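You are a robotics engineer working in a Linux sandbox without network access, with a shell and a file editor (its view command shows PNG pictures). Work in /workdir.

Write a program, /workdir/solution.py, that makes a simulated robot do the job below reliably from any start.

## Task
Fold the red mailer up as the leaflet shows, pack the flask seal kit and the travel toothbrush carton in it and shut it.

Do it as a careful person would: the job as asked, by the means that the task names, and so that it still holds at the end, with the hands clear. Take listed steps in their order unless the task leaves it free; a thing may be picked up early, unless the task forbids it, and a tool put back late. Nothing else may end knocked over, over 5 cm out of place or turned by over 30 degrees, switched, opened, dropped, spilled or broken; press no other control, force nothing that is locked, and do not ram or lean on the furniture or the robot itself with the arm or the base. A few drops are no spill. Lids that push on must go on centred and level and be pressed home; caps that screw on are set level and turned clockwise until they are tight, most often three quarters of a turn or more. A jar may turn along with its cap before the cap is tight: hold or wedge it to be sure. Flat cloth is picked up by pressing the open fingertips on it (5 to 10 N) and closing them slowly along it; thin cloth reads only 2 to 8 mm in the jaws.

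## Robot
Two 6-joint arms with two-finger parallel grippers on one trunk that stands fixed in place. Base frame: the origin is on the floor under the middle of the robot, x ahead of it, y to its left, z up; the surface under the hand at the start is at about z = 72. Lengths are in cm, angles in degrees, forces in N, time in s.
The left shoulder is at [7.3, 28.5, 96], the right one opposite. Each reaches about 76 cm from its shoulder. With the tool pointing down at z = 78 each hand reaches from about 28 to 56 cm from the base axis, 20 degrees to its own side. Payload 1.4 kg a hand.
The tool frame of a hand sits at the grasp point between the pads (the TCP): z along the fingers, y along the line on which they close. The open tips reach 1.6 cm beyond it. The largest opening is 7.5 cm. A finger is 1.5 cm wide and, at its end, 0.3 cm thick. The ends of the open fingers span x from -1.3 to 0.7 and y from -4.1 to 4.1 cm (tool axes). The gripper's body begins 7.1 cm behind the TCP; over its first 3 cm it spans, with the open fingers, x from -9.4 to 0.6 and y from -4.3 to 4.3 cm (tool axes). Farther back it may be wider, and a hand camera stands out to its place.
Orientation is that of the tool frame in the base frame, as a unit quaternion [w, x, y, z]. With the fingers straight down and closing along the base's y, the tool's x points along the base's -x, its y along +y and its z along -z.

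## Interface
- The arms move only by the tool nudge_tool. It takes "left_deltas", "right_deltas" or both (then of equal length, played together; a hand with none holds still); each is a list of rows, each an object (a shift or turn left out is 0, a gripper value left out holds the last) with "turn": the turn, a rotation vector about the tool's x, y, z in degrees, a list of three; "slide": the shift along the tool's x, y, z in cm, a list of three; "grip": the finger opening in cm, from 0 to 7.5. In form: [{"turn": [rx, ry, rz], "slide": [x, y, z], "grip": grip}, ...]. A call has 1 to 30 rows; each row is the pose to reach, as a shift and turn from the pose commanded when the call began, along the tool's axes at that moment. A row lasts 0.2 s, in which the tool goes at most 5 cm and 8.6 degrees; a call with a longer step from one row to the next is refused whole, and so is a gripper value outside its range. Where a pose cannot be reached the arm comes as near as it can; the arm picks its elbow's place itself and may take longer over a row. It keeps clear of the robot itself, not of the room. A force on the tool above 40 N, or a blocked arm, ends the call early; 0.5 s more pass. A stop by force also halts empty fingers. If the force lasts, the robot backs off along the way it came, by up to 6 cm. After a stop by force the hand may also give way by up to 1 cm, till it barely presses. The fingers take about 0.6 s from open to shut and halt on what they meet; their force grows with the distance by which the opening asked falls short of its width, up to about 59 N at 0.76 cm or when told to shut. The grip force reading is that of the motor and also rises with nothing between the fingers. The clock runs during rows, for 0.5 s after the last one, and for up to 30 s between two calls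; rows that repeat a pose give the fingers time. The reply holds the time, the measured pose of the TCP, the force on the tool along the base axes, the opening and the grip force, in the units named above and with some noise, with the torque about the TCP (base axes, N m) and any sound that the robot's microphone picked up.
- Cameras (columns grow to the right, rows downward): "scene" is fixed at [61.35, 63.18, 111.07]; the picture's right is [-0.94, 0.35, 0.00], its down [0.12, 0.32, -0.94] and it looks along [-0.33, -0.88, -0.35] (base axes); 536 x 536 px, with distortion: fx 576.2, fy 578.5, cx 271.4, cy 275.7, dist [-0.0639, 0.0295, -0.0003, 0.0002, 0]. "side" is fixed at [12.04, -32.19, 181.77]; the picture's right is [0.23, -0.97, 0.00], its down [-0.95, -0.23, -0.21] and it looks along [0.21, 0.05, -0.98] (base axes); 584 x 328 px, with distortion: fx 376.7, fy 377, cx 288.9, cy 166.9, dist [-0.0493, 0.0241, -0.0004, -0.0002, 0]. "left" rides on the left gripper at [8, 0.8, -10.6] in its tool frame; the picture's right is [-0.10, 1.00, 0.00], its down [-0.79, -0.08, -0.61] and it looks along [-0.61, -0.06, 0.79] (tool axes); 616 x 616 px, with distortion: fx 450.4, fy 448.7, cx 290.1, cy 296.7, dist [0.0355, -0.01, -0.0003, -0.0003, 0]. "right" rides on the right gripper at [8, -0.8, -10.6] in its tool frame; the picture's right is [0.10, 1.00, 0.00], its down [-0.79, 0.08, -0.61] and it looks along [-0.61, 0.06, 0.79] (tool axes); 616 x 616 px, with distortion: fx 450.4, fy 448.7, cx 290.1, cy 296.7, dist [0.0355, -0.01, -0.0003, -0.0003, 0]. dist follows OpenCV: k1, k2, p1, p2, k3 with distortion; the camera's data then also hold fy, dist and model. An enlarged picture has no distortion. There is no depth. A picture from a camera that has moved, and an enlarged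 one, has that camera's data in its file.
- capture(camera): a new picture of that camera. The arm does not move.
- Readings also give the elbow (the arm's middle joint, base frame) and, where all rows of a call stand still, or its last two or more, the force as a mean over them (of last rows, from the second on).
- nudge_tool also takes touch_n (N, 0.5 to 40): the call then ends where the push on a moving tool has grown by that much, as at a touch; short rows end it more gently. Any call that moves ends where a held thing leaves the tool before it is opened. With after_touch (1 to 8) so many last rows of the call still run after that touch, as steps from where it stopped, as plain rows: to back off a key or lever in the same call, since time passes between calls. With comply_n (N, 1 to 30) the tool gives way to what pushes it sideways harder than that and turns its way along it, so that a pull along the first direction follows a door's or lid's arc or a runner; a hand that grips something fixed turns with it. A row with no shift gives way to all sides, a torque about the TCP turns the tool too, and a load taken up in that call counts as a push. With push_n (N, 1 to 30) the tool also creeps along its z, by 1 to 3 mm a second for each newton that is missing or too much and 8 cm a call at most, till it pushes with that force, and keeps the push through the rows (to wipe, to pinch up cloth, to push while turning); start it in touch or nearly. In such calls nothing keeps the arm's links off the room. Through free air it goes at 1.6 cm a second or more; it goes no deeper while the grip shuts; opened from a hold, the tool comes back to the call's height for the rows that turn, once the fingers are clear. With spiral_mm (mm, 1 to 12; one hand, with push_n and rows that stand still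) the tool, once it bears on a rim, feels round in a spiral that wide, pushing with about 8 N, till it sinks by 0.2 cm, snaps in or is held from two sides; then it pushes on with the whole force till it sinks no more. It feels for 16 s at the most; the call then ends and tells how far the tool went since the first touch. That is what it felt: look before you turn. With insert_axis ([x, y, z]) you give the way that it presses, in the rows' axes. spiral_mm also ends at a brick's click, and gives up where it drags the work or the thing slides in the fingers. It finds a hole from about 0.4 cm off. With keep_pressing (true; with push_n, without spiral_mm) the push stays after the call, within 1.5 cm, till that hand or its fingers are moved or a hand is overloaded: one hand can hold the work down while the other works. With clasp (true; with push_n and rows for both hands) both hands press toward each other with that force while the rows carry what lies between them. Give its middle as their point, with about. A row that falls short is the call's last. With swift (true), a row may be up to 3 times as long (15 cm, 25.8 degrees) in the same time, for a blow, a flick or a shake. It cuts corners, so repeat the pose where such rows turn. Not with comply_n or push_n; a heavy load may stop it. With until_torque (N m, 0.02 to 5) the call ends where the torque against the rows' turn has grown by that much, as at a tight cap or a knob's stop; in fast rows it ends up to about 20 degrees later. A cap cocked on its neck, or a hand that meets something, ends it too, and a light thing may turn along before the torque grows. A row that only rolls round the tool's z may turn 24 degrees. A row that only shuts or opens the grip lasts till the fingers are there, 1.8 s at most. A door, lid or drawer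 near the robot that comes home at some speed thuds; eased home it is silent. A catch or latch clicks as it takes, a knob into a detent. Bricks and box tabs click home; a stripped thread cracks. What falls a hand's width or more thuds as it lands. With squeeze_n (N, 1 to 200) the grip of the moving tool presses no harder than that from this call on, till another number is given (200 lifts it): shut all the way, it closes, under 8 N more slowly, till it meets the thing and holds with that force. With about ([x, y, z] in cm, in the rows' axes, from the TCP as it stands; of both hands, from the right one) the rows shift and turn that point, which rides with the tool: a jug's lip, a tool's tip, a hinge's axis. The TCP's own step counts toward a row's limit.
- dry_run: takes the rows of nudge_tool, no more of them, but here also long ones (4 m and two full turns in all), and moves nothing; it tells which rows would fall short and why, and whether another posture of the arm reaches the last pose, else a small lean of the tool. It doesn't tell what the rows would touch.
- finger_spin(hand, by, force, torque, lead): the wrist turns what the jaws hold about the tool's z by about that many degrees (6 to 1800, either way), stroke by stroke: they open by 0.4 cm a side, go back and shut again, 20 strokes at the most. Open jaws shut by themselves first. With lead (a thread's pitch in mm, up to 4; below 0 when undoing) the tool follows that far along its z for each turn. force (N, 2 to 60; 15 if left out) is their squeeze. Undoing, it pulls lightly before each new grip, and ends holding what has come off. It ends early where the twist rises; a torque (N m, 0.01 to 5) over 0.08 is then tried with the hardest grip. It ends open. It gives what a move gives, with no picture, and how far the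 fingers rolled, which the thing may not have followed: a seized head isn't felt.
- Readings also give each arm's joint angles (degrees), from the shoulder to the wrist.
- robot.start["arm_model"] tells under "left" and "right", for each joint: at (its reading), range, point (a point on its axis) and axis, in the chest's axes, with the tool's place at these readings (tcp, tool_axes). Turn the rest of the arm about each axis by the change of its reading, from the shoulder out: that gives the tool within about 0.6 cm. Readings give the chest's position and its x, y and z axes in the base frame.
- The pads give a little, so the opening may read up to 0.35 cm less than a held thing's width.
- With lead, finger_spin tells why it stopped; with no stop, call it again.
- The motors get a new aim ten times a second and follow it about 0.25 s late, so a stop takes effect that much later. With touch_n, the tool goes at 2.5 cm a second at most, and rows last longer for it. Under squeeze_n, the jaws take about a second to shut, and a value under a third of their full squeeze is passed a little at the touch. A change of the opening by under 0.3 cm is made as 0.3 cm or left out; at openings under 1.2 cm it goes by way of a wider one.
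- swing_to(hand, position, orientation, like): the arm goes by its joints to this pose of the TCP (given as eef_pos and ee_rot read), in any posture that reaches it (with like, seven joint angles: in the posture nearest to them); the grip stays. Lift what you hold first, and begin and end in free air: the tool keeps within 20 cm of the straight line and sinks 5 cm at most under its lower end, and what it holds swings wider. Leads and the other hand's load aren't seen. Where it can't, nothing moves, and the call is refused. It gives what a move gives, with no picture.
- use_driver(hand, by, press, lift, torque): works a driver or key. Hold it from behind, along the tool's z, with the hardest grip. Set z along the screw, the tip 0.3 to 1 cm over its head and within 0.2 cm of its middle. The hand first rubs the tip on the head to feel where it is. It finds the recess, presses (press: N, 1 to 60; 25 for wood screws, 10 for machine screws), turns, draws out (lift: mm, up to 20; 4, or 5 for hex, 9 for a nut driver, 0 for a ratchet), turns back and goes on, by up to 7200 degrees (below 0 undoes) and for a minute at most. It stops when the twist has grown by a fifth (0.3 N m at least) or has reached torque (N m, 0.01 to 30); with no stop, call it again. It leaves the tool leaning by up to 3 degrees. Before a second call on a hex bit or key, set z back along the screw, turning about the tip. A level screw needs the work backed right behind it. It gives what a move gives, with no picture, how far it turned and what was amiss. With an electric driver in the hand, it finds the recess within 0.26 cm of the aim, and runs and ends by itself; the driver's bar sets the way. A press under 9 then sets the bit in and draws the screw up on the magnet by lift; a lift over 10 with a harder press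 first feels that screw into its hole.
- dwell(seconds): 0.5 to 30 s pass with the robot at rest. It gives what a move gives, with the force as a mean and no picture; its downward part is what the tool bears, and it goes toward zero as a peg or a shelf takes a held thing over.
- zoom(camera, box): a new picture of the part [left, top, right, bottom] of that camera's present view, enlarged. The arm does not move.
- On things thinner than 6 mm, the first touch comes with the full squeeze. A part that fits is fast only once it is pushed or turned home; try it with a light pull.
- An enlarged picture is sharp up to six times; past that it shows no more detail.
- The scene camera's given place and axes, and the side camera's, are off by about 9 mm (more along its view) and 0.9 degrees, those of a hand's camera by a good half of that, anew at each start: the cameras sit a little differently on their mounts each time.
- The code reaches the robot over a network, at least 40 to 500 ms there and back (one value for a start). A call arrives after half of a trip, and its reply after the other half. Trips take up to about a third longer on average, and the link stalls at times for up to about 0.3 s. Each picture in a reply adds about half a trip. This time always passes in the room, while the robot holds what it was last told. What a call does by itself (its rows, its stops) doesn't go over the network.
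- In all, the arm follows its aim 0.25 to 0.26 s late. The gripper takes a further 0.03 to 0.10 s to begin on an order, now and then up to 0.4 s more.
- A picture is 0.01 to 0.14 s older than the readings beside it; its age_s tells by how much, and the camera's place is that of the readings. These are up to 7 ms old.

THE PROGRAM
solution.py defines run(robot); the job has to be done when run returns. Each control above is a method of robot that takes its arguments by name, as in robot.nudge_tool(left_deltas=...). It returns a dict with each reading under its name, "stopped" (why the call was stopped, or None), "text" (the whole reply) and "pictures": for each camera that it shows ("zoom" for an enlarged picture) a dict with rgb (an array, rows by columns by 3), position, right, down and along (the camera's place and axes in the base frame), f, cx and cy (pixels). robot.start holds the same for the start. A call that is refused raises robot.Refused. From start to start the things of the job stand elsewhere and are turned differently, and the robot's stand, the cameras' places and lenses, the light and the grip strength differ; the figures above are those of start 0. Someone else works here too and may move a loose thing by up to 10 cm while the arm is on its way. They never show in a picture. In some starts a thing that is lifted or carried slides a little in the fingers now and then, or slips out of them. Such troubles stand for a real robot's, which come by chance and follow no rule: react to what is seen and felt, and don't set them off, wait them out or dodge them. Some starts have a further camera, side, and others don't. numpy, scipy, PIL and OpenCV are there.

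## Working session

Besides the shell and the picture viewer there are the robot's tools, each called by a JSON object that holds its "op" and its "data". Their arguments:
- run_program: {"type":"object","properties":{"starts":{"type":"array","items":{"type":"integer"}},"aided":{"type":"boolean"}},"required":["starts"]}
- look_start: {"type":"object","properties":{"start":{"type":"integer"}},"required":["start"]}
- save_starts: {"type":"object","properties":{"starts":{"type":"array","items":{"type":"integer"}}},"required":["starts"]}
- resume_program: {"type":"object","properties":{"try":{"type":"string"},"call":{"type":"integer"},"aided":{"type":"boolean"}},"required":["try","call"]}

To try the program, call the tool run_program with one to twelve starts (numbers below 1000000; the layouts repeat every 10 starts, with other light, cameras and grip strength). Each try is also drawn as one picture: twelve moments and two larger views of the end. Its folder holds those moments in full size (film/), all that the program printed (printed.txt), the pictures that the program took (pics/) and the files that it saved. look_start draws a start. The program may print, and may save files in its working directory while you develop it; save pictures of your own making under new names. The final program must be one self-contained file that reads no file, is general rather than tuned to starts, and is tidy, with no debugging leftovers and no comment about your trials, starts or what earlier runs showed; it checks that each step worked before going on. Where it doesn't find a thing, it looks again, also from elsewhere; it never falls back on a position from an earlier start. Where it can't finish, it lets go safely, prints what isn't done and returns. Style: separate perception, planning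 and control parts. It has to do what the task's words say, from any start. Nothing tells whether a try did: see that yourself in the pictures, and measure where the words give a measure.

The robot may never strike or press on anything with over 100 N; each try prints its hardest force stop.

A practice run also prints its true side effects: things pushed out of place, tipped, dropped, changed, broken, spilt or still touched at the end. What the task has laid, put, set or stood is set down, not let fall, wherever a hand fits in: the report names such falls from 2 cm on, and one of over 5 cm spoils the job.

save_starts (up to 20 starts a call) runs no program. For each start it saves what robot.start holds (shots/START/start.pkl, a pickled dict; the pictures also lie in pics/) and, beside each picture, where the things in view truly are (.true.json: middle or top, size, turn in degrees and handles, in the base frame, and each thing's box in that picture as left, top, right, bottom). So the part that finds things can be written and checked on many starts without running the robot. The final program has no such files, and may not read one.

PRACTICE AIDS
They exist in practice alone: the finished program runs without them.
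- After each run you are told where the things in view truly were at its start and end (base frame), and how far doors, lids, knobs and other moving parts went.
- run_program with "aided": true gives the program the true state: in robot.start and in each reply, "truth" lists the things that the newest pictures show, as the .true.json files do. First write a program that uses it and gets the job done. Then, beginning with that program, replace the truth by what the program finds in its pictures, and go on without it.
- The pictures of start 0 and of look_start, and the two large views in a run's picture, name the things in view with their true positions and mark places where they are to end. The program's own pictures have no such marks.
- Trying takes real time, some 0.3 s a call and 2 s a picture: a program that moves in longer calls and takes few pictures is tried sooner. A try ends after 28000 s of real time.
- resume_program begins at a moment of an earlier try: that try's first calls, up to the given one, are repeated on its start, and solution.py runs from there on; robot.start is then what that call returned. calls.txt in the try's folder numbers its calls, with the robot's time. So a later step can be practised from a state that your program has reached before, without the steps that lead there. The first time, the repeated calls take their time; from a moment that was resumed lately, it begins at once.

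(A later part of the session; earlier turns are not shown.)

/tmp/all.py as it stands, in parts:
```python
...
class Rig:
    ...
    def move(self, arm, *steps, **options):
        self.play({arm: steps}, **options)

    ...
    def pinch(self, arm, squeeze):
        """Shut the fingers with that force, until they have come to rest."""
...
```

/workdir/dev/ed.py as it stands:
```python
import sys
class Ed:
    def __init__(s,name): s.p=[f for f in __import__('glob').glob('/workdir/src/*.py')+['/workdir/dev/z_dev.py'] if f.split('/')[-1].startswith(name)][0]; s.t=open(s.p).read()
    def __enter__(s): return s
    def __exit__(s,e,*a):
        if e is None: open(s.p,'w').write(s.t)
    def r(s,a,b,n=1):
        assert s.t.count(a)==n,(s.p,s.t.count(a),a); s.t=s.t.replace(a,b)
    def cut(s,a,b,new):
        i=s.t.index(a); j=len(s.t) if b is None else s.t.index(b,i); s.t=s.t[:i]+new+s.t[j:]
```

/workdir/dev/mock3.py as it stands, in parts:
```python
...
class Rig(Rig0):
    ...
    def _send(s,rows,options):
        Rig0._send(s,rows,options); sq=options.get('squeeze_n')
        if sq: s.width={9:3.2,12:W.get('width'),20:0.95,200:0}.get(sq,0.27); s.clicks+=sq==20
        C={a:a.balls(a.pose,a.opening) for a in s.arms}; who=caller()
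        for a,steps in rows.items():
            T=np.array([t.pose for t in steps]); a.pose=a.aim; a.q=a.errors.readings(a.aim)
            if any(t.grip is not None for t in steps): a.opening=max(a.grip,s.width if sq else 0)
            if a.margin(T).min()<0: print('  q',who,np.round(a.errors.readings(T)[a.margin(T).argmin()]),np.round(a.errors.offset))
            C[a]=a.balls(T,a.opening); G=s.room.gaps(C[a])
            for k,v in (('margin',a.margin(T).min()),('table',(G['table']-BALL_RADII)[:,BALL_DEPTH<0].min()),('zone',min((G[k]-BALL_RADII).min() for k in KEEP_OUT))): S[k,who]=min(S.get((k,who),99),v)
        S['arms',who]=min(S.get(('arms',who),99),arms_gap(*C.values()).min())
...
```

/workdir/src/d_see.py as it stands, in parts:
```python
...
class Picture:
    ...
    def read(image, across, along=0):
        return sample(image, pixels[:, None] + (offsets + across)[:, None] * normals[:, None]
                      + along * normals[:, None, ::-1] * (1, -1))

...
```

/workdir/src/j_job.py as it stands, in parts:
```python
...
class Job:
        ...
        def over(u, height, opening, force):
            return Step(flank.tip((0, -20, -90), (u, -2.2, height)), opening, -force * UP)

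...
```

```bash
cd /workdir; cat src/j_job.py
```

```text
# ===========================================================================
# The job
# ===========================================================================

Station = namedtuple('Station', 'place slack')
SIDEWAYS = Station((43, 9, 178), (2.0, 3.0, 5.0))
FACING = Station((41, 0, -90), (1.2, 2.5, 4.0))
SLANTED = Station((40, 0.5, -59), (1.0, 2.0, 3.0))

# How far the hand leans outward behind a wall that is bent by 45, 110 and 150 degrees.
FRONT_LEANS, BACK_LEANS = (50, 45, 45), (58, 43, 28)

# Postures of the hand (lean outward, lean backward, bearing of the camera) by how far a panel is bent.
EAR_POSTURES = {
    'back': {-5: (36, -6, -180), 20: (40, 0, -168), 45: (46, 0, -156), 70: (46, -6, -153), 140: (46, -30, -153)},
    'front': {-15: (26, -22, -125), 20: (34, -30, -125), 45: (48, -24, -125), 70: (55, -16, -125), 140: (55, 5, -125)}}
SIDE_POSTURES = {45: (50, -10, -90), 90: (35, -16, -90), 135: (15, -20, -90), 175: (0, -20, -90)}
WING_POSTURES = {0: (60, 0, -125), 30: (60, 3, -118), 60: (60, -10, -120), 120: (60, -30, -120), 150: (52, -48, -132)}

# By the lid's angle as it is leant forward: how far the flap gives under a fingertip that presses straight down.
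FLAP_GIVE = {0: 15, 12: 19, 24: 18, 35: 15, 44: 11}

# The pinch that tucks the flap in: the angles of the lid and the flap, and the push downward and toward the back.
TUCK = ((44, 88, 3, 1.5), (44, 105, 3, 2.5), (44, 120, 3, 2.5), (56, 118, 4.5, 1.5), (66, 115, 4.5, 1))


class Job:
    """The steps of the leaflet; each is looked over, and done again if need be."""

    def __init__(self, robot):
        self.room = Room()
        self.rig = Rig(robot, self.room)
        self.eyes = Lookout(self.rig)

    @property
    def box(self):
        return self.room.mailer

    def expect(self, **angles):
        self.room.mailer = self.box.bent(**angles)

    def look(self, **doubts):
        """Look the mailer over; if that fails, once more, with the hands setting out from their parking places."""
        try:
            self.eyes.mailer(**doubts)
        except Trouble:
            back_off(self.rig)
            for arm in self.rig.arms:
                self.rig.park(arm)
            self.eyes.mailer(**doubts)

    def until(self, done, action, tries=3, **doubts):
        """Do something, then look, until it is done; `doubts` name the creases that it may leave anywhere."""
        reason = 'it would not stay'
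        for attempt in range(tries):
            if done():
                return
            try:
                action(attempt)
            except Trouble as trouble:
                reason = str(trouble)
                back_off(self.rig)
            self.look(**doubts)
        if not done():
            raise Trouble(reason)

    def steps(self):
        return [('finding the things', self.eyes.survey), ('making room', self.make_room),
                ('raising the front and back walls', self.raise_walls), ('folding the ears in', self.fold_ears),
                ('rolling the side walls over', self.roll_sides), ('packing', self.pack),
                ('bending the wings and the tuck flap', self.bend_lid), ('shutting the lid', self.shut)]

    # --- carrying the two articles ---

    def _carry(self, article, goals, height):
        """Take an article to one of its goals, coming down on it from that height."""
        rig, room = self.rig, self.room
        item = room.items[article]
        arm, grasp, goal = plan_carry(room.without(article), rig.arms, item, goals)
        rig.park(rig.other(arm))
        lead = hover(rig, arm, item, grasp)
        if not self.eyes.still_there(arm, article):
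            rig.move(arm, shifted(arm.aim, 3 * UP))
            raise Trouble('the %s has been moved' % article.name)
        held = pick_up(rig, arm, item, grasp, lead)
        del room.items[article]
        try:
            kept = set_down(rig, arm, goal @ held, height)
        except Trouble:
            set_down(rig, arm, item.pose @ held, 0.7)
            raise
        if not kept:
            raise Trouble('the %s has slipped out of the fingers' % article.name)
        return Item(goal, item.size)

    def _put_aside(self, article, _):
        places = parking_places(self.room.without(article), self.room.items[article])
        self.room.items[article] = self._carry(article, places, 0.7)

    def make_room(self):
        for article in (KIT, CARTON):
            self.until(lambda: is_aside(self.eyes.item(article), self.box), partial(self._put_aside, article), 5)

    # --- moving the mailer ---

    def _at(self, station):
        x, y, yaw = station.place
        return (np.abs([self.box.x - x, self.box.y - y, wrap(self.box.yaw - yaw)]) < station.slack).all()

    def _drag(self, _):
        rig = self.rig
        way, strokes = plan_drag(self.room, rig.arms, SIDEWAYS.place)

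        def outside(arm, box, T, out, up):
            return clear_of(strokes[arm][0], box, T, out, up)

        for arm in rig.arms:
            rig.park(arm)
        for arm, (_, poses) in strokes.items():
            arm.point = TIP
            rig.go(arm, outside(arm, way[0], poses[0], 1.5, 3), 0.0)
        rig.play({arm: [outside(arm, way[0], poses[0], 1.5, 0.5),
                        Step(outside(arm, way[0], poses[0], 1.5, 0), None, -1.5 * UP)]
                  for arm, (_, poses) in strokes.items()}, hold=1, speed=6)
        paths = {}
        for arm, (_, poses) in strokes.items():
            points = apply(poses, TIP)
            ahead = unit(np.gradient(points, axis=0) * (1, 1, 0) + 1e-6)
            ahead[0] = 0
            across = unit(apply(strokes[rig.other(arm)][1], TIP) - points)
            paths[arm] = [Step(T, None, push) for T, push in zip(poses, 2 * across + 1.5 * ahead - UP)]
        rig.play(paths, speed=6, hold=2)
        self.room.mailer = way[-1]
        rig.play({arm: [shifted(arm.aim, (apply(arm.aim, TIP) - apply(arm.pose, TIP)) * (1, 1, 0))]
                  for arm in strokes}, speed=4, hold=2)
        rig.play({arm: [Step(outside(arm, way[-1], arm.pose, 1.1, 0), None, (0, 0, 0)),
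                        outside(arm, way[-1], arm.pose, 1.6, 4)] for arm in strokes})

    def _turn(self, station, _):
        rig = self.rig
        arm, grasp, poses = plan_turn(self.room, rig.arms, station.place)
        rig.park(rig.other(arm))
        grip_card(rig, arm, poses[0] @ grasp, 14)
        held = inv(poses[0]) @ arm.aim
        rig.move(arm, *shifted(poses @ held, 0.4 * UP), speed=8, turn=24)
        rig.settle(arm, poses[-1] @ held, 0.2, 1)
        self.room.mailer = self.box.at(*poses[-1][:2, 3], bearing(*poses[-1][:2, 0]))
        release_card(rig, arm)

    def bring_to(self, station):
        self.until(lambda: self._at(station), partial(self._turn, station), 4)

    # --- leaflet 2: front and back walls ---

    def _loosen(self, attempt):
        """Give both creases enough of a set for a fingertip to get under the front wall and under the lid."""
        rig, worker, holder = self.rig, self.rig.left, self.rig.right
        flank = Flank(self.box, 1)
        front = Crease(flank, (2.7, -5.15), (0, -1), 0)
        rig.park(worker)
        hold_down(rig, holder, flank, (10, 30, 0), (0, 8.5, CARD))
        if self.box.angles['back'] < 7:
            pry(rig, worker, Crease(flank, (0, 5.15), (0, -1), 0), 15.8, 44 + 6 * attempt)
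        self.expect(base=10, back=10)
        scoop(rig, worker, front, 6.3, 0.2)
        let_go(rig, holder)
        hold_down(rig, holder, flank, (10, 35, 0), (2.7, 1.0, CARD))
        self.expect(front=25)
        sweep(rig, worker, front, 5.2, FRONT_LEANS, 15, 58)
        spring_back(rig, worker, front, 5.2, FRONT_LEANS, 58)
        let_go(rig, holder)

    def _raise_back(self, _):
        rig, worker, holder = self.rig, self.rig.right, self.rig.left
        rig.park(worker)
        hold_down(rig, holder, Flank(self.box, 1), (0, -55, 0), (0, -2, CARD), 7 * sind(self.box.angles['base']))
        self.expect(base=0)
        crease, worker.point = Crease(Flank(self.eyes.mailer(worker, back=4), 1), (0, 5.15), (0, 1), 0), TIP
        rig.go(worker, crease.rest(55, 26, 2), 0.0)
        lead = rig.settle(worker, crease.rest(55, 23, 0.5), 0.2, 1)
        rig.move(worker, *[shifted(crease.rest(55, r, w), lead) for r, w in ((21.5, 0.4), (19, 0.7))], speed=5, hold=1)
        way = ((15, 19), (30, 18.5), (43, 18), (55, 17), (63, 15), (68, 13), (72, 9), (72, 6.3))
        rig.move(worker, *[Step(crease.behind(55, a, r), None, 25 / r * crease.radial(a + 90)) for a, r in way],
                 speed=8)
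        self.expect(back=86, back_earL=-14, back_earR=-14)
        crease_wall(rig, worker, crease, 5.6, BACK_LEANS, 72)
        let_go(rig, holder, 5)

    def _raise_front(self, _):
        rig, worker, holder = self.rig, self.rig.left, self.rig.right
        rig.park(worker)
        hold_down(rig, holder, Flank(self.box, 1), (24, 6, 92), (10.7, 2.8, CARD))
        crease = Crease(Flank(self.eyes.mailer(worker), 1), (8.0, -5.15), (0, -1), -8, -4)
        scoop(rig, worker, crease, 6.3, 0.4)
        self.expect(front=86, front_earL=-14, front_earR=-14)
        crease_wall(rig, worker, crease, 5.2, FRONT_LEANS, 15)
        let_go(rig, holder, 1)

    def raise_walls(self):
        def bent(name):
            return self.box.angles[name]

        self.until(lambda: self._at(SIDEWAYS), self._drag, 5)
        self.until(lambda: bent('back') > 4 and bent('front') > 12, self._loosen, base=8, back=8, front=12)
        self.until(lambda: bent('back') > 70, self._raise_back, base=2, back=10, back_earL=6, back_earR=6)
        self.until(lambda: bent('front') > 70, self._raise_front, front=10, front_earL=6, front_earR=6)

    # --- leaflet 3: ears ---

    def _fold_ear(self, side, wall, attempt):
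        rig, worker, holder = self.rig, self.rig.on_side(side), self.rig.on_side(-side)
        rig.park(worker)
        hold_down(rig, holder, Flank(self.box, -side), (25, -25, -90), (3, 0.2 if wall == 'back' else -1.7, CARD))
        box = self.eyes.mailer(worker)
        flank = Flank(box, side)
        ear = wall + '_ear' + flank.letter
        start = min(box.angles[ear] - 5 * attempt, 60)

        def at(angle, force, off):
            leaning = np.interp(angle, (95, 140), (86, 66)) if force else box.angles[wall]
            leaning = np.interp(angle - start, (0, 15), (box.angles[wall], leaning))
            return pushing(box.bent(**{ear: angle, wall: leaning}), ear, (12.7 * side, 9.3 if wall == 'back' else -9.3),
                           flank.axes(*between(angle, EAR_POSTURES[wall])), force, off)

        fold_in(rig, worker, flank, at, start, 146 if wall == 'back' else 137, 2.4)
        self.expect(**{ear: 83, wall: 65})
        let_go(rig, holder, 6)

    def fold_ears(self):
        for side, letter in ((1, 'R'), (-1, 'L')):
            for wall in ('back', 'front'):
                ear = wall + '_ear' + letter
                self.bring_to(FACING)
                self.until(lambda: self.box.angles[ear] > 65, partial(self._fold_ear, side, wall),
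                           **{ear: 12, wall: 10})

    # --- leaflet 4 and 5: side walls ---

    def _hold_front(self, holder):
        """Grip the front wall; returns a function for the holder's step that leans the wall and presses it down."""
        box = self.box
        grasp = wall_grasp(self.room, -4.6 * holder.side, -35 * holder.side, 90 + 90 * holder.side)
        grip_card(self.rig, holder, box.pose @ grasp, 30)
        held = inv(box.frames()['front']) @ holder.aim
        return lambda lean, force: Step(box.bent(front=lean).frames()['front'] @ held, None, -force * UP)

    def _right_back_wall(self, arm):
        """Push the back wall upright by a wing of the lid: its ear would be in the way of the side wall's top."""
        box, flank = self.box, Flank(self.box, -arm.side)

        def at(angle, force=0.0, off=0.0):
            return pushing(box.bent(back=angle), 'wing' + flank.letter, (11.5 * flank.side, 16.8),
                           flank.axes(60, -15, -160), force, off)

        start, arm.point = box.angles['back'] - 2, TIP
        self.rig.go(arm, shifted(at(start, 0, 1.2).pose, flank.vector(4, 0, 1)), 0.0)
        self.rig.move(arm, at(start, 0, 1.2), *[at(a, 1) for a in np.linspace(start, 94, 4)], speed=7, hold=2)
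        self.rig.move(arm, at(79), shifted(at(79).pose, flank.vector(5, 0, 1)))
        self.expect(back=87)

    def _rolling(self, side, angle, force=1.0, off=0.0):
        """The fingertip's step behind the inner wall when a straight side panel has been rolled by that angle."""
        flank, curl = Flank(self.box, side), max(angle - 90, 0)
        outer, top, inner = flank.side_wall
        box = self.box.bent(**{outer: min(angle, 90), top: 0.6 * curl, inner: 0.4 * curl})
        R, opening = flank.axes(*between(angle, SIDE_POSTURES)), np.interp(angle, (125, 170), (0, 7.4))
        step = pushing(box, inner, (20.2 * side, -2.2), R, np.interp(angle, (80, 100), (1.5, 3.3)), off, opening,
                       pad_point(R, opening, flank.vector(-1, 0, 0)))
        drag = np.interp(angle, (90, 130), (0, 1.5)) * side * box.frames()[inner][:3, 0]
        return step._replace(push=force * (step.push + drag))

    def _raising(self, side, angle, force=1.0, off=0.0):
        """The step of the open jaws round a curled side panel whose outer wall has been raised by that angle."""
        flank = Flank(self.box, side)
        lean, opening = between(angle, {25: (52, 7.4), 55: (45, 7.4), 90: (24, 5.8)})
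        R, outer = flank.axes(lean, -18, -90), flank.side_wall[0]
        return pushing(self.box.bent(**{outer: angle}), outer, (14.6 * side, -2.2), R, 3 * force, off, opening,
                       pad_point(R, opening, flank.vector(1, 0, 0)))

    def _lift_side(self, side, holding):
        """Tip the mailer so that a fingertip gets under the side panel, and bend that until it stays off the table."""
        rig, worker, holder = self.rig, self.rig.on_side(side), self.rig.on_side(-side)
        flank, worker.point = Flank(self.box, side), TIP
        crease = Crease(flank, (9.84, -2.2), (1, 0), -90, -10)
        rig.go(worker, crease.rest(50, 15.5, 2), 0.0)
        lead = rig.settle(worker, crease.rest(50, 14.8, 0.5), 0.2, 1)
        tipped = shifted(turn_about(flank.point(-23, 0, 0), flank.vector(0, -side, 0), 3), 0.6 * UP)
        rig.move(holder, holding(84, 0), tipped @ holding(82, 0).pose, speed=5, hold=2)
        rig.move(worker, *[shifted(crease.rest(50, r, 0.3), lead) for r in (13.5, 10.6)], speed=5, hold=1)
        rig.move(holder, holding(84, 3), holding(87, 12), speed=5, hold=2)
        rig.move(worker, *[self._rolling(side, a) for a in (15, 28, 41, 54)], speed=7, hold=2)
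        rig.wait(4)
        rig.move(worker, *[self._rolling(side, a, 0) for a in (37, 26, 17)], speed=7)
        rig.move(worker, shifted(worker.aim, flank.vector(5, 0, 0.5)))
        self.expect(**{flank.side_wall[0]: 23})

    def _roll_over(self, side):
        """Roll the side wall over the ears, then pinch it and stroke it down, which draws the tab into its slot."""
        rig, worker, flank = self.rig, self.rig.on_side(side), Flank(self.box, side)
        outer, top, inner = flank.side_wall
        start, curled = self.box.angles[outer], self.box.angles[top] + self.box.angles[inner] > 50
        lead, end = (self._raising, 90) if curled else (self._rolling, 175)

        def over(u, height, opening, force):
            return Step(flank.tip((0, -20, -90), (u, -2.2, height)), opening, -force * UP)

        first, worker.point, clicks = lead(side, start, 0, 0.8), TIP, rig.clicks
        rig.go(worker, shifted(first.pose, flank.vector(4, 0, 2)), first.grip)
        rig.move(worker, first, *[lead(side, a) for a in np.linspace(start, end, 26)], speed=6, hold=2)
        rig.move(worker, over(8.2, 4.8, 5.2, 3) if curled else over(9.65, 5, 7.4, 3), speed=5, hold=1)
        rig.wait(15)
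        rig.move(worker, over(9.0, 3.5, 4.6, 3) if curled else over(9.65, 3.5, 6, 3), over(9.65, 2, 3.6, 3),
                 speed=5, hold=1)
        if worker.miss() > 1.3:
            raise Trouble('the inner wall has slipped from under the finger')
        self.expect(**{outer: 90, top: 75, inner: 103, 'front_ear' + flank.letter: 89, 'back_ear' + flank.letter: 89})
        for _ in range(3):
            rig.move(worker, over(9.5, 3.2, 1.5, 0), hold=1)
            rig.pinch(worker, 20)
            if not 2.5 * CARD < worker.opening < 5 * CARD:
                raise Trouble('the fingers have not closed round the side wall')
            rig.move(worker, over(9.5, 2.8, None, 18), over(9.5, 2.2, None, 26), hold=1, speed=3)
            rig.release(worker, worker.opening + 0.7)
            if rig.clicks > clicks:
                break
        rig.move(worker, over(9.5, 2.5, 3.0, 0), hold=2)
        rig.move(worker, over(9.5, 8.5, None, 0))

    def _press_home(self, side, along, force):
        rig, worker = self.rig, self.rig.on_side(side)
        T, worker.point = Flank(self.box, side).tip((5, -8, 0), (9.3, along, 6.7)), TIP
        rig.go(worker, shifted(T, 2 * UP), 0.0)
        lead = rig.settle(worker, shifted(T, 0.7 * UP), 0.15, 2)
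        rig.move(worker, Step(shifted(T, lead), None, -force * UP), hold=2)
        let_go(rig, worker, 2)

    def _is_rolled(self, side):
        return self.box.angles[Flank(self.box, side).side_wall[0]] > 80

    def _roll_side(self, side, attempt):
        rig, worker, holder = self.rig, self.rig.on_side(side), self.rig.on_side(-side)
        (outer, top, inner), clicks = Flank(self.box, side).side_wall, rig.clicks
        rig.park(worker)
        holding = self._hold_front(holder)
        rig.move(holder, holding(self.box.angles['front'], 6), holding(87, 12), speed=5, hold=2)
        self.expect(front=87)
        if self.box.angles[outer] < 14:
            self._lift_side(side, holding)
            if self.eyes.mailer(worker, **{outer: 8}).angles[outer] < 14:
                raise Trouble('the side panel has not come off the table')
        if not self._is_rolled(side):
            if not self._is_rolled(-side):
                self._right_back_wall(worker)
            self._roll_over(side)
            self.eyes.mailer(worker, **{outer: 4, top: 4, inner: 8})
            if not self._is_rolled(side):
                raise Trouble('the side wall has sprung open')
        if rig.clicks == clicks and not self._is_rolled(-side):
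            self._right_back_wall(worker)
        self._press_home(side, (-0.5, 0.5, -1.5)[attempt % 3], 14 if rig.clicks > clicks else 21)
        self.expect(front=88, back=88, **{top: 92, inner: 87})
        release_card(rig, holder)

    def roll_sides(self):
        for side, letter in ((-1, 'L'), (1, 'R')):
            self.bring_to(FACING)
            clicks = self.rig.clicks
            self.until(lambda: self.rig.clicks > clicks and self._is_rolled(side), partial(self._roll_side, side), 4,
                       **{'outer' + letter: 4, 'inner' + letter: 8, 'front': 4, 'back': 4})

    # --- packing ---

    def _put_in(self, article, yaws, _):
        item, floor = self.eyes.item(article), self.room.floor(article)
        self._carry(article, [self.box.pose @ pose(rot(UP, yaw), (0, v, floor + item.size[2] / 2))
                              for v in (0.1, -0.4) for yaw in yaws], 7.3 - floor)

    def pack(self):
        for article, yaws in ((KIT, (90, -90)), (CARTON, (0, 180))):
            self.bring_to(FACING)
            self.until(lambda: article not in self.room.items and self.eyes.inside(article) is not None,
                       partial(self._put_in, article, yaws), 6)
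            self.room.packed.append(article)

    def _is_centred(self):
        place = self.eyes.inside(CARTON)
        return place is None or abs(place[0]) < 1.3

    def _recentre(self, _):
        """Take the carton back to the middle: at a side wall it would be in the way of a wing."""
        rig, arm, place = self.rig, self.rig.left, self.eyes.inside(CARTON)
        if place is None:
            raise Trouble('the carton does not show in the mailer')

        def at(share, up):
            spot = (share * place[0], place[1], self.room.floor(CARTON) + 0.45 + up)
            return Flank(self.box, 1).rest((-20, -8, 180), spot, CARTON.size[1])

        rig.park(rig.right)
        arm.point = TIP
        rig.go(arm, at(0.5, 5), CARTON.size[1] + 1.4)
        lead = rig.settle(arm, at(0.5, 2), 0.2, 2)
        rig.move(arm, shifted(at(0.5, 0), lead), hold=1, speed=5)
        rig.pinch(arm, 9)
        if abs(arm.opening - CARTON.size[1]) > 0.6:
            raise Trouble('the fingers have not closed across the carton')
        rig.move(arm, *[shifted(T, lead) for T in (at(0.5, 0.8), at(-0.5, 0.8), at(-0.5, 0))], hold=1, speed=4)
        rig.release(arm, arm.opening + 1.1)
        rig.move(arm, at(-0.5, 5))

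    # --- leaflet 6: wings and tuck flap ---

    def _fold_wing(self, side, attempt):
        rig, worker, holder = self.rig, self.rig.on_side(side), self.rig.on_side(-side)
        rig.park(worker)
        rig.move(holder, self._hold_front(holder)(self.box.angles['front'], 12), hold=1)
        box, flank = self.box, Flank(self.box, side)
        wing = 'wing' + flank.letter

        def at(angle, force, off):
            return pushing(box.bent(**{wing: angle, 'lid': box.angles['lid'] + 5 * cosd(angle) * (force > 0)}), wing,
                           (12.5 * side, 16.8), flank.axes(*between(angle, WING_POSTURES)), force, off)

        fold_in(rig, worker, flank, at, max(box.angles[wing] - 10, 0), 148 + 6 * attempt, 3.4)
        self.expect(**{wing: 88})
        release_card(rig, holder)

    def _bend_flap(self, _):
        """Take the flap by its faces and turn it over; the lid is pushed back meanwhile, to spare the wrist."""
        rig, worker, holder = self.rig, self.rig.left, self.rig.right
        rig.park(worker)
        rig.move(holder, self._hold_front(holder)(self.box.angles['front'], 15), hold=1)
        box = self.box
        grip_card(rig, worker, box.pose @ face_grasp(box, 'flap', (-3, 23.6), -40, 180), 40)
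        held = inv(box.frames()['flap']) @ worker.aim

        def at(flap, lid, force):
            frames = box.bent(flap=flap, lid=lid).frames()
            return Step(frames['flap'] @ held, None, -force * frames['lid'][:3, 2])

        rig.move(worker, *[at(box.angles['flap'] + s * (118 - box.angles['flap']), -37 * s, 4.5 * s)
                           for s in np.linspace(0, 1, 5)[1:]], speed=5, hold=3)
        rig.wait(10)
        rig.move(worker, at(100, -29, 2), at(75, -18, 0), at(66, -13, 0), speed=5, hold=2)
        self.expect(flap=65, lid=-14)
        release_card(rig, worker)
        release_card(rig, holder)

    def bend_lid(self):
        for side, wing in ((1, 'wingR'), (-1, 'wingL')):
            self.bring_to(FACING)
            self.until(lambda: self.box.angles[wing] > 80, partial(self._fold_wing, side), lid=3, **{wing: 10})
        self.bring_to(FACING)
        self.until(lambda: self.box.angles['flap'] > 48, self._bend_flap, lid=8, flap=12)

    # --- leaflet 7: lid ---

    def _over_lid(self, pitch):
        """The left hand's axes for work on the lid, with the wrist leant toward the mailer's front by that angle."""
        flank = Flank(self.box, -1)
        return rot(flank.vector(-1, 0, 0), pitch) @ flank.axes(27, 0, 0)

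    def _leaning(self, lid, flap, force):
        """The step in which the nearer finger bears on the flap, and the farther one stays clear of the lid."""
        R, opening = self._over_lid(-8), 3.8
        T = against(self.box.bent(flap=flap, lid=lid), 'flap', (1.2, 23.4), R, opening,
                    pad_point(R, opening, -self.box.pose[:3, 1]))
        return Step(T, opening, -force * UP)

    def _riding(self, lid, flap, opening, force, shove=0.0):
        """The step in which the fingertips bear on the lid and on its flap, either side of their crease."""
        R = self._over_lid(lid + flap / 2 - 90)
        return Step(astride(self.box.bent(flap=flap, lid=lid), R, opening, 1.2), opening,
                    self.box.pose[:3, :3] @ (0, shove, -force))

    def _pressing(self, lid, pitch=3, opening=6.8, force=4.0, off=0.0):
        """The step in which the farther finger presses on the lid."""
        R = self._over_lid(pitch)
        T = against(self.box.bent(lid=lid), 'lid', (1.2, 17), R, opening, pad_point(R, opening, self.box.pose[:3, 1]))
        return Step(shifted(T, off * UP), opening, -force * UP)

    def _lean_lid(self, worker):
        """Lead the lid forward by its flap until the wings have entered; pressed from above, the mailer stays put."""
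        rig, lid, flap = self.rig, self.box.angles['lid'], self.box.angles['flap']
        first = self._leaning(lid, flap, 0)
        rig.go(worker, shifted(first.pose, 3 * UP), first.grip)
        rig.settle(worker, shifted(first.pose, 0.6 * UP), 0.15, 1)
        self.expect(lid=max(lid, 44))
        way = [self._leaning(angle, flap + give, 3) for angle, give in FLAP_GIVE.items() if angle > lid + 5]
        return rig.track(worker, way, limit=1.2, speed=5)

    def _tuck_in(self, worker, lead):
        """Pinch the flap against the lid, and lower the two until the flap's edge is inside."""
        rig, lid, flap = self.rig, self.box.angles['lid'], self.box.angles['flap']
        way = [(lid, flap, 5.2, 3), (lid, flap + 2, min(7.4, 8.7 * cosd(flap / 2 + 1)), 3)]
        way += [(a, b, 8.7 * cosd(b / 2), *push) for a, b, *push in TUCK]
        lead = rig.track(worker, [self._riding(*point) for point in way], lead, 1.2, speed=5)
        self.expect(lid=70, flap=107)
        rig.track(worker, [self._pressing(69, 22, 5.0), self._pressing(72, 12, 5.6)], 0.7 * lead, 1.2, speed=4)

    def _close(self, attempt):
        """The lid is pressed home only with its flap inside: once pressed, it stays too low for another tuck."""
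        rig, worker, holder = self.rig, self.rig.left, self.rig.right
        rig.park(holder)
        worker.point = TIP
        if self.box.angles['lid'] < 60:
            lead = self._lean_lid(worker)
            hold_down(rig, holder, Flank(self.box, 1), (27, -13, -100), (9.55, 1.2, 6.5))
            if holder.miss() > 1.5:
                raise Trouble('the fingers have slipped off the side wall')
            self._tuck_in(worker, lead)
            let_go(rig, holder, 6)
            with suppress(Trouble):
                self.eyes.mailer(holder, lid=5, flap=12)
        else:
            rig.go(worker, self._pressing(self.box.angles['lid'], off=2).pose, 6.8)
        if self.box.angles['lid'] + self.box.angles['flap'] > 160:
            rig.move(worker, self._pressing(max(78, self.box.angles['lid'])), self._pressing(90, force=6),
                     self._pressing(90, force=12 + 4 * attempt), speed=4, hold=2)
            rig.wait(5)
        rig.move(worker, Step(worker.aim, None, (0, 0, 0)), shifted(worker.aim, 11 * UP))
        self.expect(lid=50, flap=58)
        rig.park(holder)
        rig.park(worker)
        self.expect(lid=91, flap=88, wingL=89, wingR=89)

    def shut(self):
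        self.bring_to(SLANTED)
        with suppress(Trouble):
            self.until(self._is_centred, self._recentre, 2)
        self.bring_to(SLANTED)
        self.until(lambda: self.box.angles['lid'] > 85, self._close, 4, lid=15, flap=6)
        for arm in self.rig.arms:
            self.rig.park(arm)


def run(robot):
    job = Job(robot)
    steps = job.steps()
    for i, (_, step) in enumerate(steps):
        try:
            step()
        except Exception as trouble:
            back_off(job.rig)
            print('Stopped: %s. Not done: %s.' % (trouble, ', '.join(name for name, _ in steps[i:])))
            return
    print('The mailer is folded, packed and shut.')
```

```bash
cd /workdir; cat src/i_skills.py src/h_look.py
```

```text
def hold_down(rig, arm, flank, posture, place, rise=0.0):
    """Press the mailer to the table with the shut fingers, at a place that may have risen off it."""
    T = flank.rest(posture, place)
    arm.point = TIP
    rig.go(arm, shifted(T, (rise + 2.5) * UP), 0.0)
    lead = rig.settle(arm, shifted(T, (rise + 0.6) * UP), 0.15, 2)
    if rise:
        rig.move(arm, Step(shifted(T, lead + rise * UP), None, -5 * UP), hold=1)
    try:
        rig.move(arm, Step(shifted(T, lead), None, -22 * UP), hold=1)
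    except Trouble:
        rig.move(arm, Step(shifted(T, lead), None, -17 * UP), hold=1)


def let_go(rig, arm, way=0.5):
    """Stop pressing, lift the fingers, and draw them back."""
    up = shifted(arm.aim, 2 * UP)
    rig.move(arm, Step(arm.aim, None, (0, 0, 0)), up, shifted(up, -way * up[:3, 2]))


def grip_card(rig, arm, T, squeeze):
    """Take a panel by its faces."""
    arm.point = TIP
    rig.go(arm, shifted(T, -4.5 * T[:3, 2]), 3.2 if rig.room.packed else 3.8)
    rig.settle(arm, T, 0.2, 1)
    rig.pinch(arm, squeeze)
    if not 0.08 < arm.opening < 0.8:
        raise Trouble('the fingers have missed the card')


def release_card(rig, arm):
    rig.release(arm, 2.6 if rig.room.packed else 3.5)
    rig.move(arm, shifted(arm.aim, -5 * arm.aim[:3, 2]))


def back_off(rig):
    """Let go of whatever the hands touch, and draw them out along their fingers."""
    for arm in rig.arms:
        arm.load = NO_LOAD
        with suppress(Trouble):
            rig.move(arm, Step(arm.pose, None, (0, 0, 0)), hold=2)
    for arm in rig.arms:
        if rig.room.clearance(arm, arm.pose, arm.opening) < 2:
            with suppress(Trouble):
                rig.release(arm, arm.opening + 1.5 if arm.opening > 0.08 else None)
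            with suppress(Trouble):
                rig.move(arm, shifted(arm.pose, 1.5 * UP - 6 * arm.pose[:3, 2]), hold=2, speed=6)


def hover(rig, arm, item, grasp):
    """Bring the open fingers over an item; returns how far the aim has to lead them."""
    T, arm.point = item.pose @ grasp, TIP
    rig.go(arm, shifted(T, (item.size[2] + 2.2) * UP), min(FULL_OPEN, item.size[1] + 3))
    return rig.settle(arm, shifted(T, (item.size[2] + 0.5) * UP), 0.2, 2)


def pick_up(rig, arm, item, grasp, lead):
    """Take the item under the fingers and lift it; returns the hand's pose in the item's frame."""
    rig.move(arm, shifted(item.pose @ grasp, lead), hold=1, speed=6)
    rig.pinch(arm, 12)
    if abs(arm.opening - item.size[1]) > 0.6:
        raise Trouble('the fingers have not closed across the article')
    held = inv(item.pose) @ arm.pose
    arm.load = apply(inv(held), np.outer(np.linspace(-1, 1, 5), (item.size[0] / 2 - 1.2, 0, 0)))
    rig.move(arm, shifted(arm.aim, 2.5 * UP), speed=8)
    return held


def set_down(rig, arm, T, height):
    """Come down on the pose T from that height and let go; tells whether the fingers still had their load."""
    rig.go(arm, shifted(T, (height + 1.5) * UP), speed=12)
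    lead = rig.settle(arm, shifted(T, height * UP), 0.2, 2)
    kept = arm.opening > 1
    if kept:
        rig.move(arm, shifted(T, lead - 0.1 * UP), hold=1, speed=5)
    rig.release(arm, arm.opening + 1.2)
    arm.load = NO_LOAD
    rig.move(arm, shifted(T, (height + 3) * UP))
    return kept


def pry(rig, arm, crease, lever, top):
    """Push on an edge that lies flat, toward a crease, and lift it by friction so that the crease takes a set."""
    opening, force = 2.5, 10.0
    arm.point = crease.pad(opening)

    def at(angle, radius):
        return crease.rest(9, radius * cosd(angle), radius * sind(angle), opening)

    rig.go(arm, shifted(at(0, lever + 1.8), 2.5 * UP), opening)
    lead = rig.settle(arm, shifted(at(0, lever + 1.6), 0.6 * UP), 0.15, 2)
    rig.move(arm, Step(shifted(at(0, lever + 1.5), lead), None, -2 * UP),
             Step(at(0, lever), None, -force * crease.out - 2 * UP), hold=2, speed=4)
    rig.move(arm, *[Step(at(a, lever), None, 1.5 * crease.radial(a + 90) - force * crease.radial(a))
                    for a in np.linspace(0, top, 16)[1:]], speed=4.5, hold=1)
    reached, _ = crease.polar(apply(arm.pose, arm.point))
    rig.move(arm, Step(at(reached, lever + 2.2), None, (0, 0, 0)), speed=5)


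def scoop(rig, arm, crease, lever, height):
    """Slide the shut fingers under a panel's raised edge."""
    arm.point = TIP
    rig.go(arm, crease.rest(50, lever + 2.2, 2), 0.0)
    lead = rig.settle(arm, crease.rest(50, lever + 1, 0.5), 0.2, 1)
    rig.move(arm, *[shifted(crease.rest(50, r, height), lead) for r in (lever, lever - 1.5)], speed=5, hold=1)


def sweep(rig, arm, crease, radius, leans, start, end, force=4.5):
    """Lead a wall from behind, from one angle to another."""
    angles = np.linspace(start, end, int(abs(end - start) / 11) + 2)
    rig.move(arm, *[Step(crease.behind(np.interp(a, (45, 110, 150), leans), a, radius), None,
                         force * crease.radial(a + 90)) for a in angles],
             speed=6 if force else 8, hold=2 if force else 0)


def spring_back(rig, arm, crease, radius, leans, top):
    """Let a wall that was bent well past its place come back, and leave it."""
    sweep(rig, arm, crease, radius, leans, top - 10, 0.5 * top, 0)
    rig.move(arm, shifted(arm.aim, 3 * crease.out + UP))


def crease_wall(rig, arm, crease, radius, leans, start):
    """Bend a wall over as far as it goes and keep it there, so that it comes back to about upright."""
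    sweep(rig, arm, crease, radius, leans, start, 135)
    sweep(rig, arm, crease, radius, leans, 135, 148, 13)
    rig.wait(25)
    spring_back(rig, arm, crease, radius, leans, 148)


def fold_in(rig, arm, flank, at, start, top, force):
    """Bend an ear or a wing from outside; `at(angle, force, off)` gives the fingertip's step."""
    arm.point = TIP
    T = at(start, 0, 1.1).pose
    rig.go(arm, shifted(T, flank.vector(3.2, 0, 0.8)), 0.0)
    rig.settle(arm, T, 0.2, 1)
    rig.move(arm, *[at(a, force, 0) for a in np.linspace(start, top, 14)], speed=6, hold=2)
    rig.wait(8)
    rig.move(arm, *[at(a, 0, 0) for a in np.linspace(top, 62, 6)[1:]], speed=8)
    rig.move(arm, shifted(arm.aim, flank.vector(3, 0, 1)))


class Lookout:
    """Takes the hands' cameras to where they can see, and keeps the room up to date."""

    SEARCH_SPOTS = [(x, y) for y in (22, -22, 42, -44, 0) for x in (36, 53)]
    SOURCES = ((-0.4, 0.55, 0.8), (-0.62, 0.35, 0.8), (-0.12, 0.55, 0.85))
    LOW_SOURCES = ((0, 0.9, 0.42), (-0.3, 0.8, 0.55))

    def __init__(self, rig):
        self.rig, self.room = rig, rig.room
        self.fixed = [name for name in ('side', 'scene') if name in rig.robot.start['pictures']]

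    def view(self, arm, target, distance, source):
        goal = plan_view(self.room, arm, self.rig.other(arm), np.asarray(target, float), distance, source)
        self.rig.go(arm, goal, FULL_OPEN, hold=2)
        return self.rig.picture(arm.name)

    def view_spot(self, x, y, distance):
        """A picture of a spot on the table from above, by the nearer hand."""
        arm = self.rig.left if y > 0 else self.rig.right
        back = arm.kin.point[0, :2] - (x, y)
        if abs(y) < 20:
            self.rig.park(self.rig.other(arm))
        return self.view(arm, (x, y, TABLE_Z), distance, (*(back / 110), 1))

    def find_blank(self, pictures):
        for spots in ([], [(42, 12), (42, -12)], self.SEARCH_SPOTS):
            pictures = pictures + [self.view_spot(x, y, 40) for x, y in spots]
            box, score = search_mailer(Mailer(43, 0, 0), pictures, (18, 30, 175), (3, 3, 10))
            if score > 0.6:
                self.room.mailer, _ = search_mailer(box, pictures, (3, 3, 8), (1, 1, 2))
                return
        raise Trouble('the blank is nowhere to be seen')

    def survey(self):
        """Find the things roughly, then use the flat blank to learn how far the arms' readings are off."""
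        rig, room = self.rig, self.room
        pictures = [Picture(data, rig.arms, name) for name, data in rig.robot.start['pictures'].items()]
        for article in (KIT, CARTON):
            for _, item in self._candidates(article, pictures)[:1]:
                room.items[article] = item
        self.find_blank(pictures)
        for seed in range(3):
            pictures = []
            for arm in rig.arms:
                rig.park(rig.other(arm))
                for T in plan_sightings(room, arm, rig.other(arm), 11, seed):
                    with suppress(Trouble):
                        rig.go(arm, T, FULL_OPEN, hold=2)
                        pictures.append(rig.picture(arm.name))
            if self._calibrate(pictures):
                room.table_x = min(room.table_x, max(apply(room.mailer.pose, OUTLINE)[:, 0].min() + 2, 25.0))
                return
            for arm in rig.arms:
                arm.recalibrate(Errors(arm.kin))
                rig.park(arm)
            self.find_blank([rig.picture(name) for name in self.fixed + ['left', 'right']])
        raise Trouble('the cameras do not agree about the blank')

    def _calibrate(self, pictures):
        """Fit the arms' errors to the pictures, each round starting from the last; tells whether they agree."""
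        arms = self.rig.arms
        for rough in (True, False, False):
            sightings = list(filter(None, (sight_blank(picture, self.room.mailer, rough) for picture in pictures)))
            if len(sightings) < 4:
                return False
            errors, self.room.mailer, misses = calibrate(arms, sightings, self.room.mailer)
            for arm in arms:
                arm.recalibrate(errors[arm])
        return all(sum(s.arm is arm and miss < 3 for s, miss in zip(sightings, misses)) >= 9 for arm in arms)

    @staticmethod
    def _candidates(article, pictures):
        return sorted((found for p in pictures for found in search_item(article, p)), key=lambda found: -found[0])

    def _home_in(self, article, spot):
        """Follow what shows of an article near a spot until the camera is right over it."""
        for _ in range(3):
            found = self._candidates(article, [self.view_spot(*spot, 27)])
            if not found:
                break
            score, item = found[0]
            if score > 0.7 and np.linalg.norm(item.pose[:2, 3] - spot) < 5:
                return item
            spot = item.pose[:2, 3]
        raise Trouble('the %s is not there' % article.name)

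    def item(self, article):
        """Look closely at where an article lies on the table; search for it if it is no longer there."""
        def leads():
            if article in self.room.items:
                yield self.room.items[article].pose[:2, 3]
            for _, item in self._candidates(article, [self.rig.picture(name) for name in self.fixed])[:3]:
                yield item.pose[:2, 3]
            yield from self.SEARCH_SPOTS

        for spot in leads():
            with suppress(Trouble):
                self.room.items[article] = self._home_in(article, spot)
                return self.room.items[article]
        raise Trouble('the %s is nowhere to be seen on the table' % article.name)

    def still_there(self, arm, article):
        """Whether the article is still under the hand that hovers over it."""
        return lies_as_seen(article, self.room.items[article], self.rig.picture(arm.name))

    def inside(self, article):
        """Where the article lies in the open mailer; None if it is not there."""
        box = self.room.mailer
        picture = self.view(self.rig.left, apply(box.pose, (0, 0, 2)), 31, box.pose[:3, :3] @ (0, -0.3, 1))
        return place_inside(article, picture, box, self.room.floor(article) + article.size[2])

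    def mailer(self, *arms, **doubts):
        """Look at the mailer with the hands that are free: both, unless they are named."""
        arms, expected = arms or self.rig.arms, self.room.mailer
        target = apply(expected.pose, (0, 2, 2))
        choices = [[unit(source) * (1, arm.side, 1) for arm in arms]
                   for source in (self.LOW_SOURCES if expected.angles['lid'] > 30 else self.SOURCES)]
        fits = []
        for sources in sorted(choices, key=lambda choice: edge_on(expected, doubts, target + 37 * np.array(choice))):
            pictures = [self.view(arm, target, 37, source) for arm, source in zip(arms, sources)]
            fits.append(track_mailer(expected, pictures, doubts))
            box, verdict = min(fits, key=lambda fit: (not fit[1].sound, -fit[1].share))
            if verdict.share > 0.5:
                self.room.mailer = box
            if verdict.sound:
                break
        if verdict.share < 0.56:
            raise Trouble('the mailer does not look as it should')
        return box
```

```bash
cd /workdir; cp -r src /tmp/src_before_102; cat > /tmp/e.py <<'E'
exec(open('dev/ed.py').read())
with Ed('j_') as e:
    e.r("""        for _ in range(3):
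            rig.move(worker, over(9.5, 3.2, 1.5, 0), hold=1)
            rig.pinch(worker, 20)""","""        for squeeze in (15, 20, 13):
            rig.move(worker, over(9.5, 3.2, 1.5, 0), hold=1)
            rig.pinch(worker, squeeze)""")
    e.r("partial(self._roll_side, side), 4,","partial(self._roll_side, side), 6,")
E
python3 /tmp/e.py; sed -i 's/20:0.95,200:0}.get(sq,0.27); s.clicks+=sq==20/20:0.95,15:0.95,13:0.95,200:0}.get(sq,0.27); s.clicks+=sq==20/' dev/mock3.py; grep -n "grip_card(" src/*.py; (python3 dev/mock3.py 50 51 52 53 54 & python3 dev/mock3.py 55 56 57 58 59; wait)
```

```text
src/i_skills.py:23:def grip_card(rig, arm, T, squeeze):
src/j_job.py:145:        grip_card(rig, arm, poses[0] @ grasp, 14)
src/j_job.py:245:        grip_card(self.rig, holder, box.pose @ grasp, 30)
src/j_job.py:436:        grip_card(rig, worker, box.pose @ face_grasp(box, 'flap', (-3, 23.6), -40, 180), 40)
55 39s; 50 44s; 56 40s; 51 39s; 57 TROUBLE _turn a pose is out of the left arm's reach ['f', '_turn', 'grip_card']
57 TROUBLE _turn a pose is out of the left arm's reach ['f', '_turn', 'grip_card']
52 40s; 57 47s; 53 47s;   q _bend_flap [ 36.  42. 143. -89.  83. -83.] [-1. -0.  1.  0. -1. -1.]
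58 44s; 59 40s; 
margin _bend_flap:-1.1 look/go:3.2
table _carry:-0.7 _lift_side:0.4
zone _fold_ear/go:-1.6 _fold_ear:-1.6
arms _press_home:1.4 _bend_flap:1.7 _press_home/go:1.8
54 47s; 
margin _bend_flap:1.1 look/go:3.0
table _carry:-0.7 _lift_side:0.4
zone _fold_ear:-1.2 _fold_ear/go:-1.2
arms _press_home:1.3 _press_home/go:1.8 _bend_flap:1.8
```

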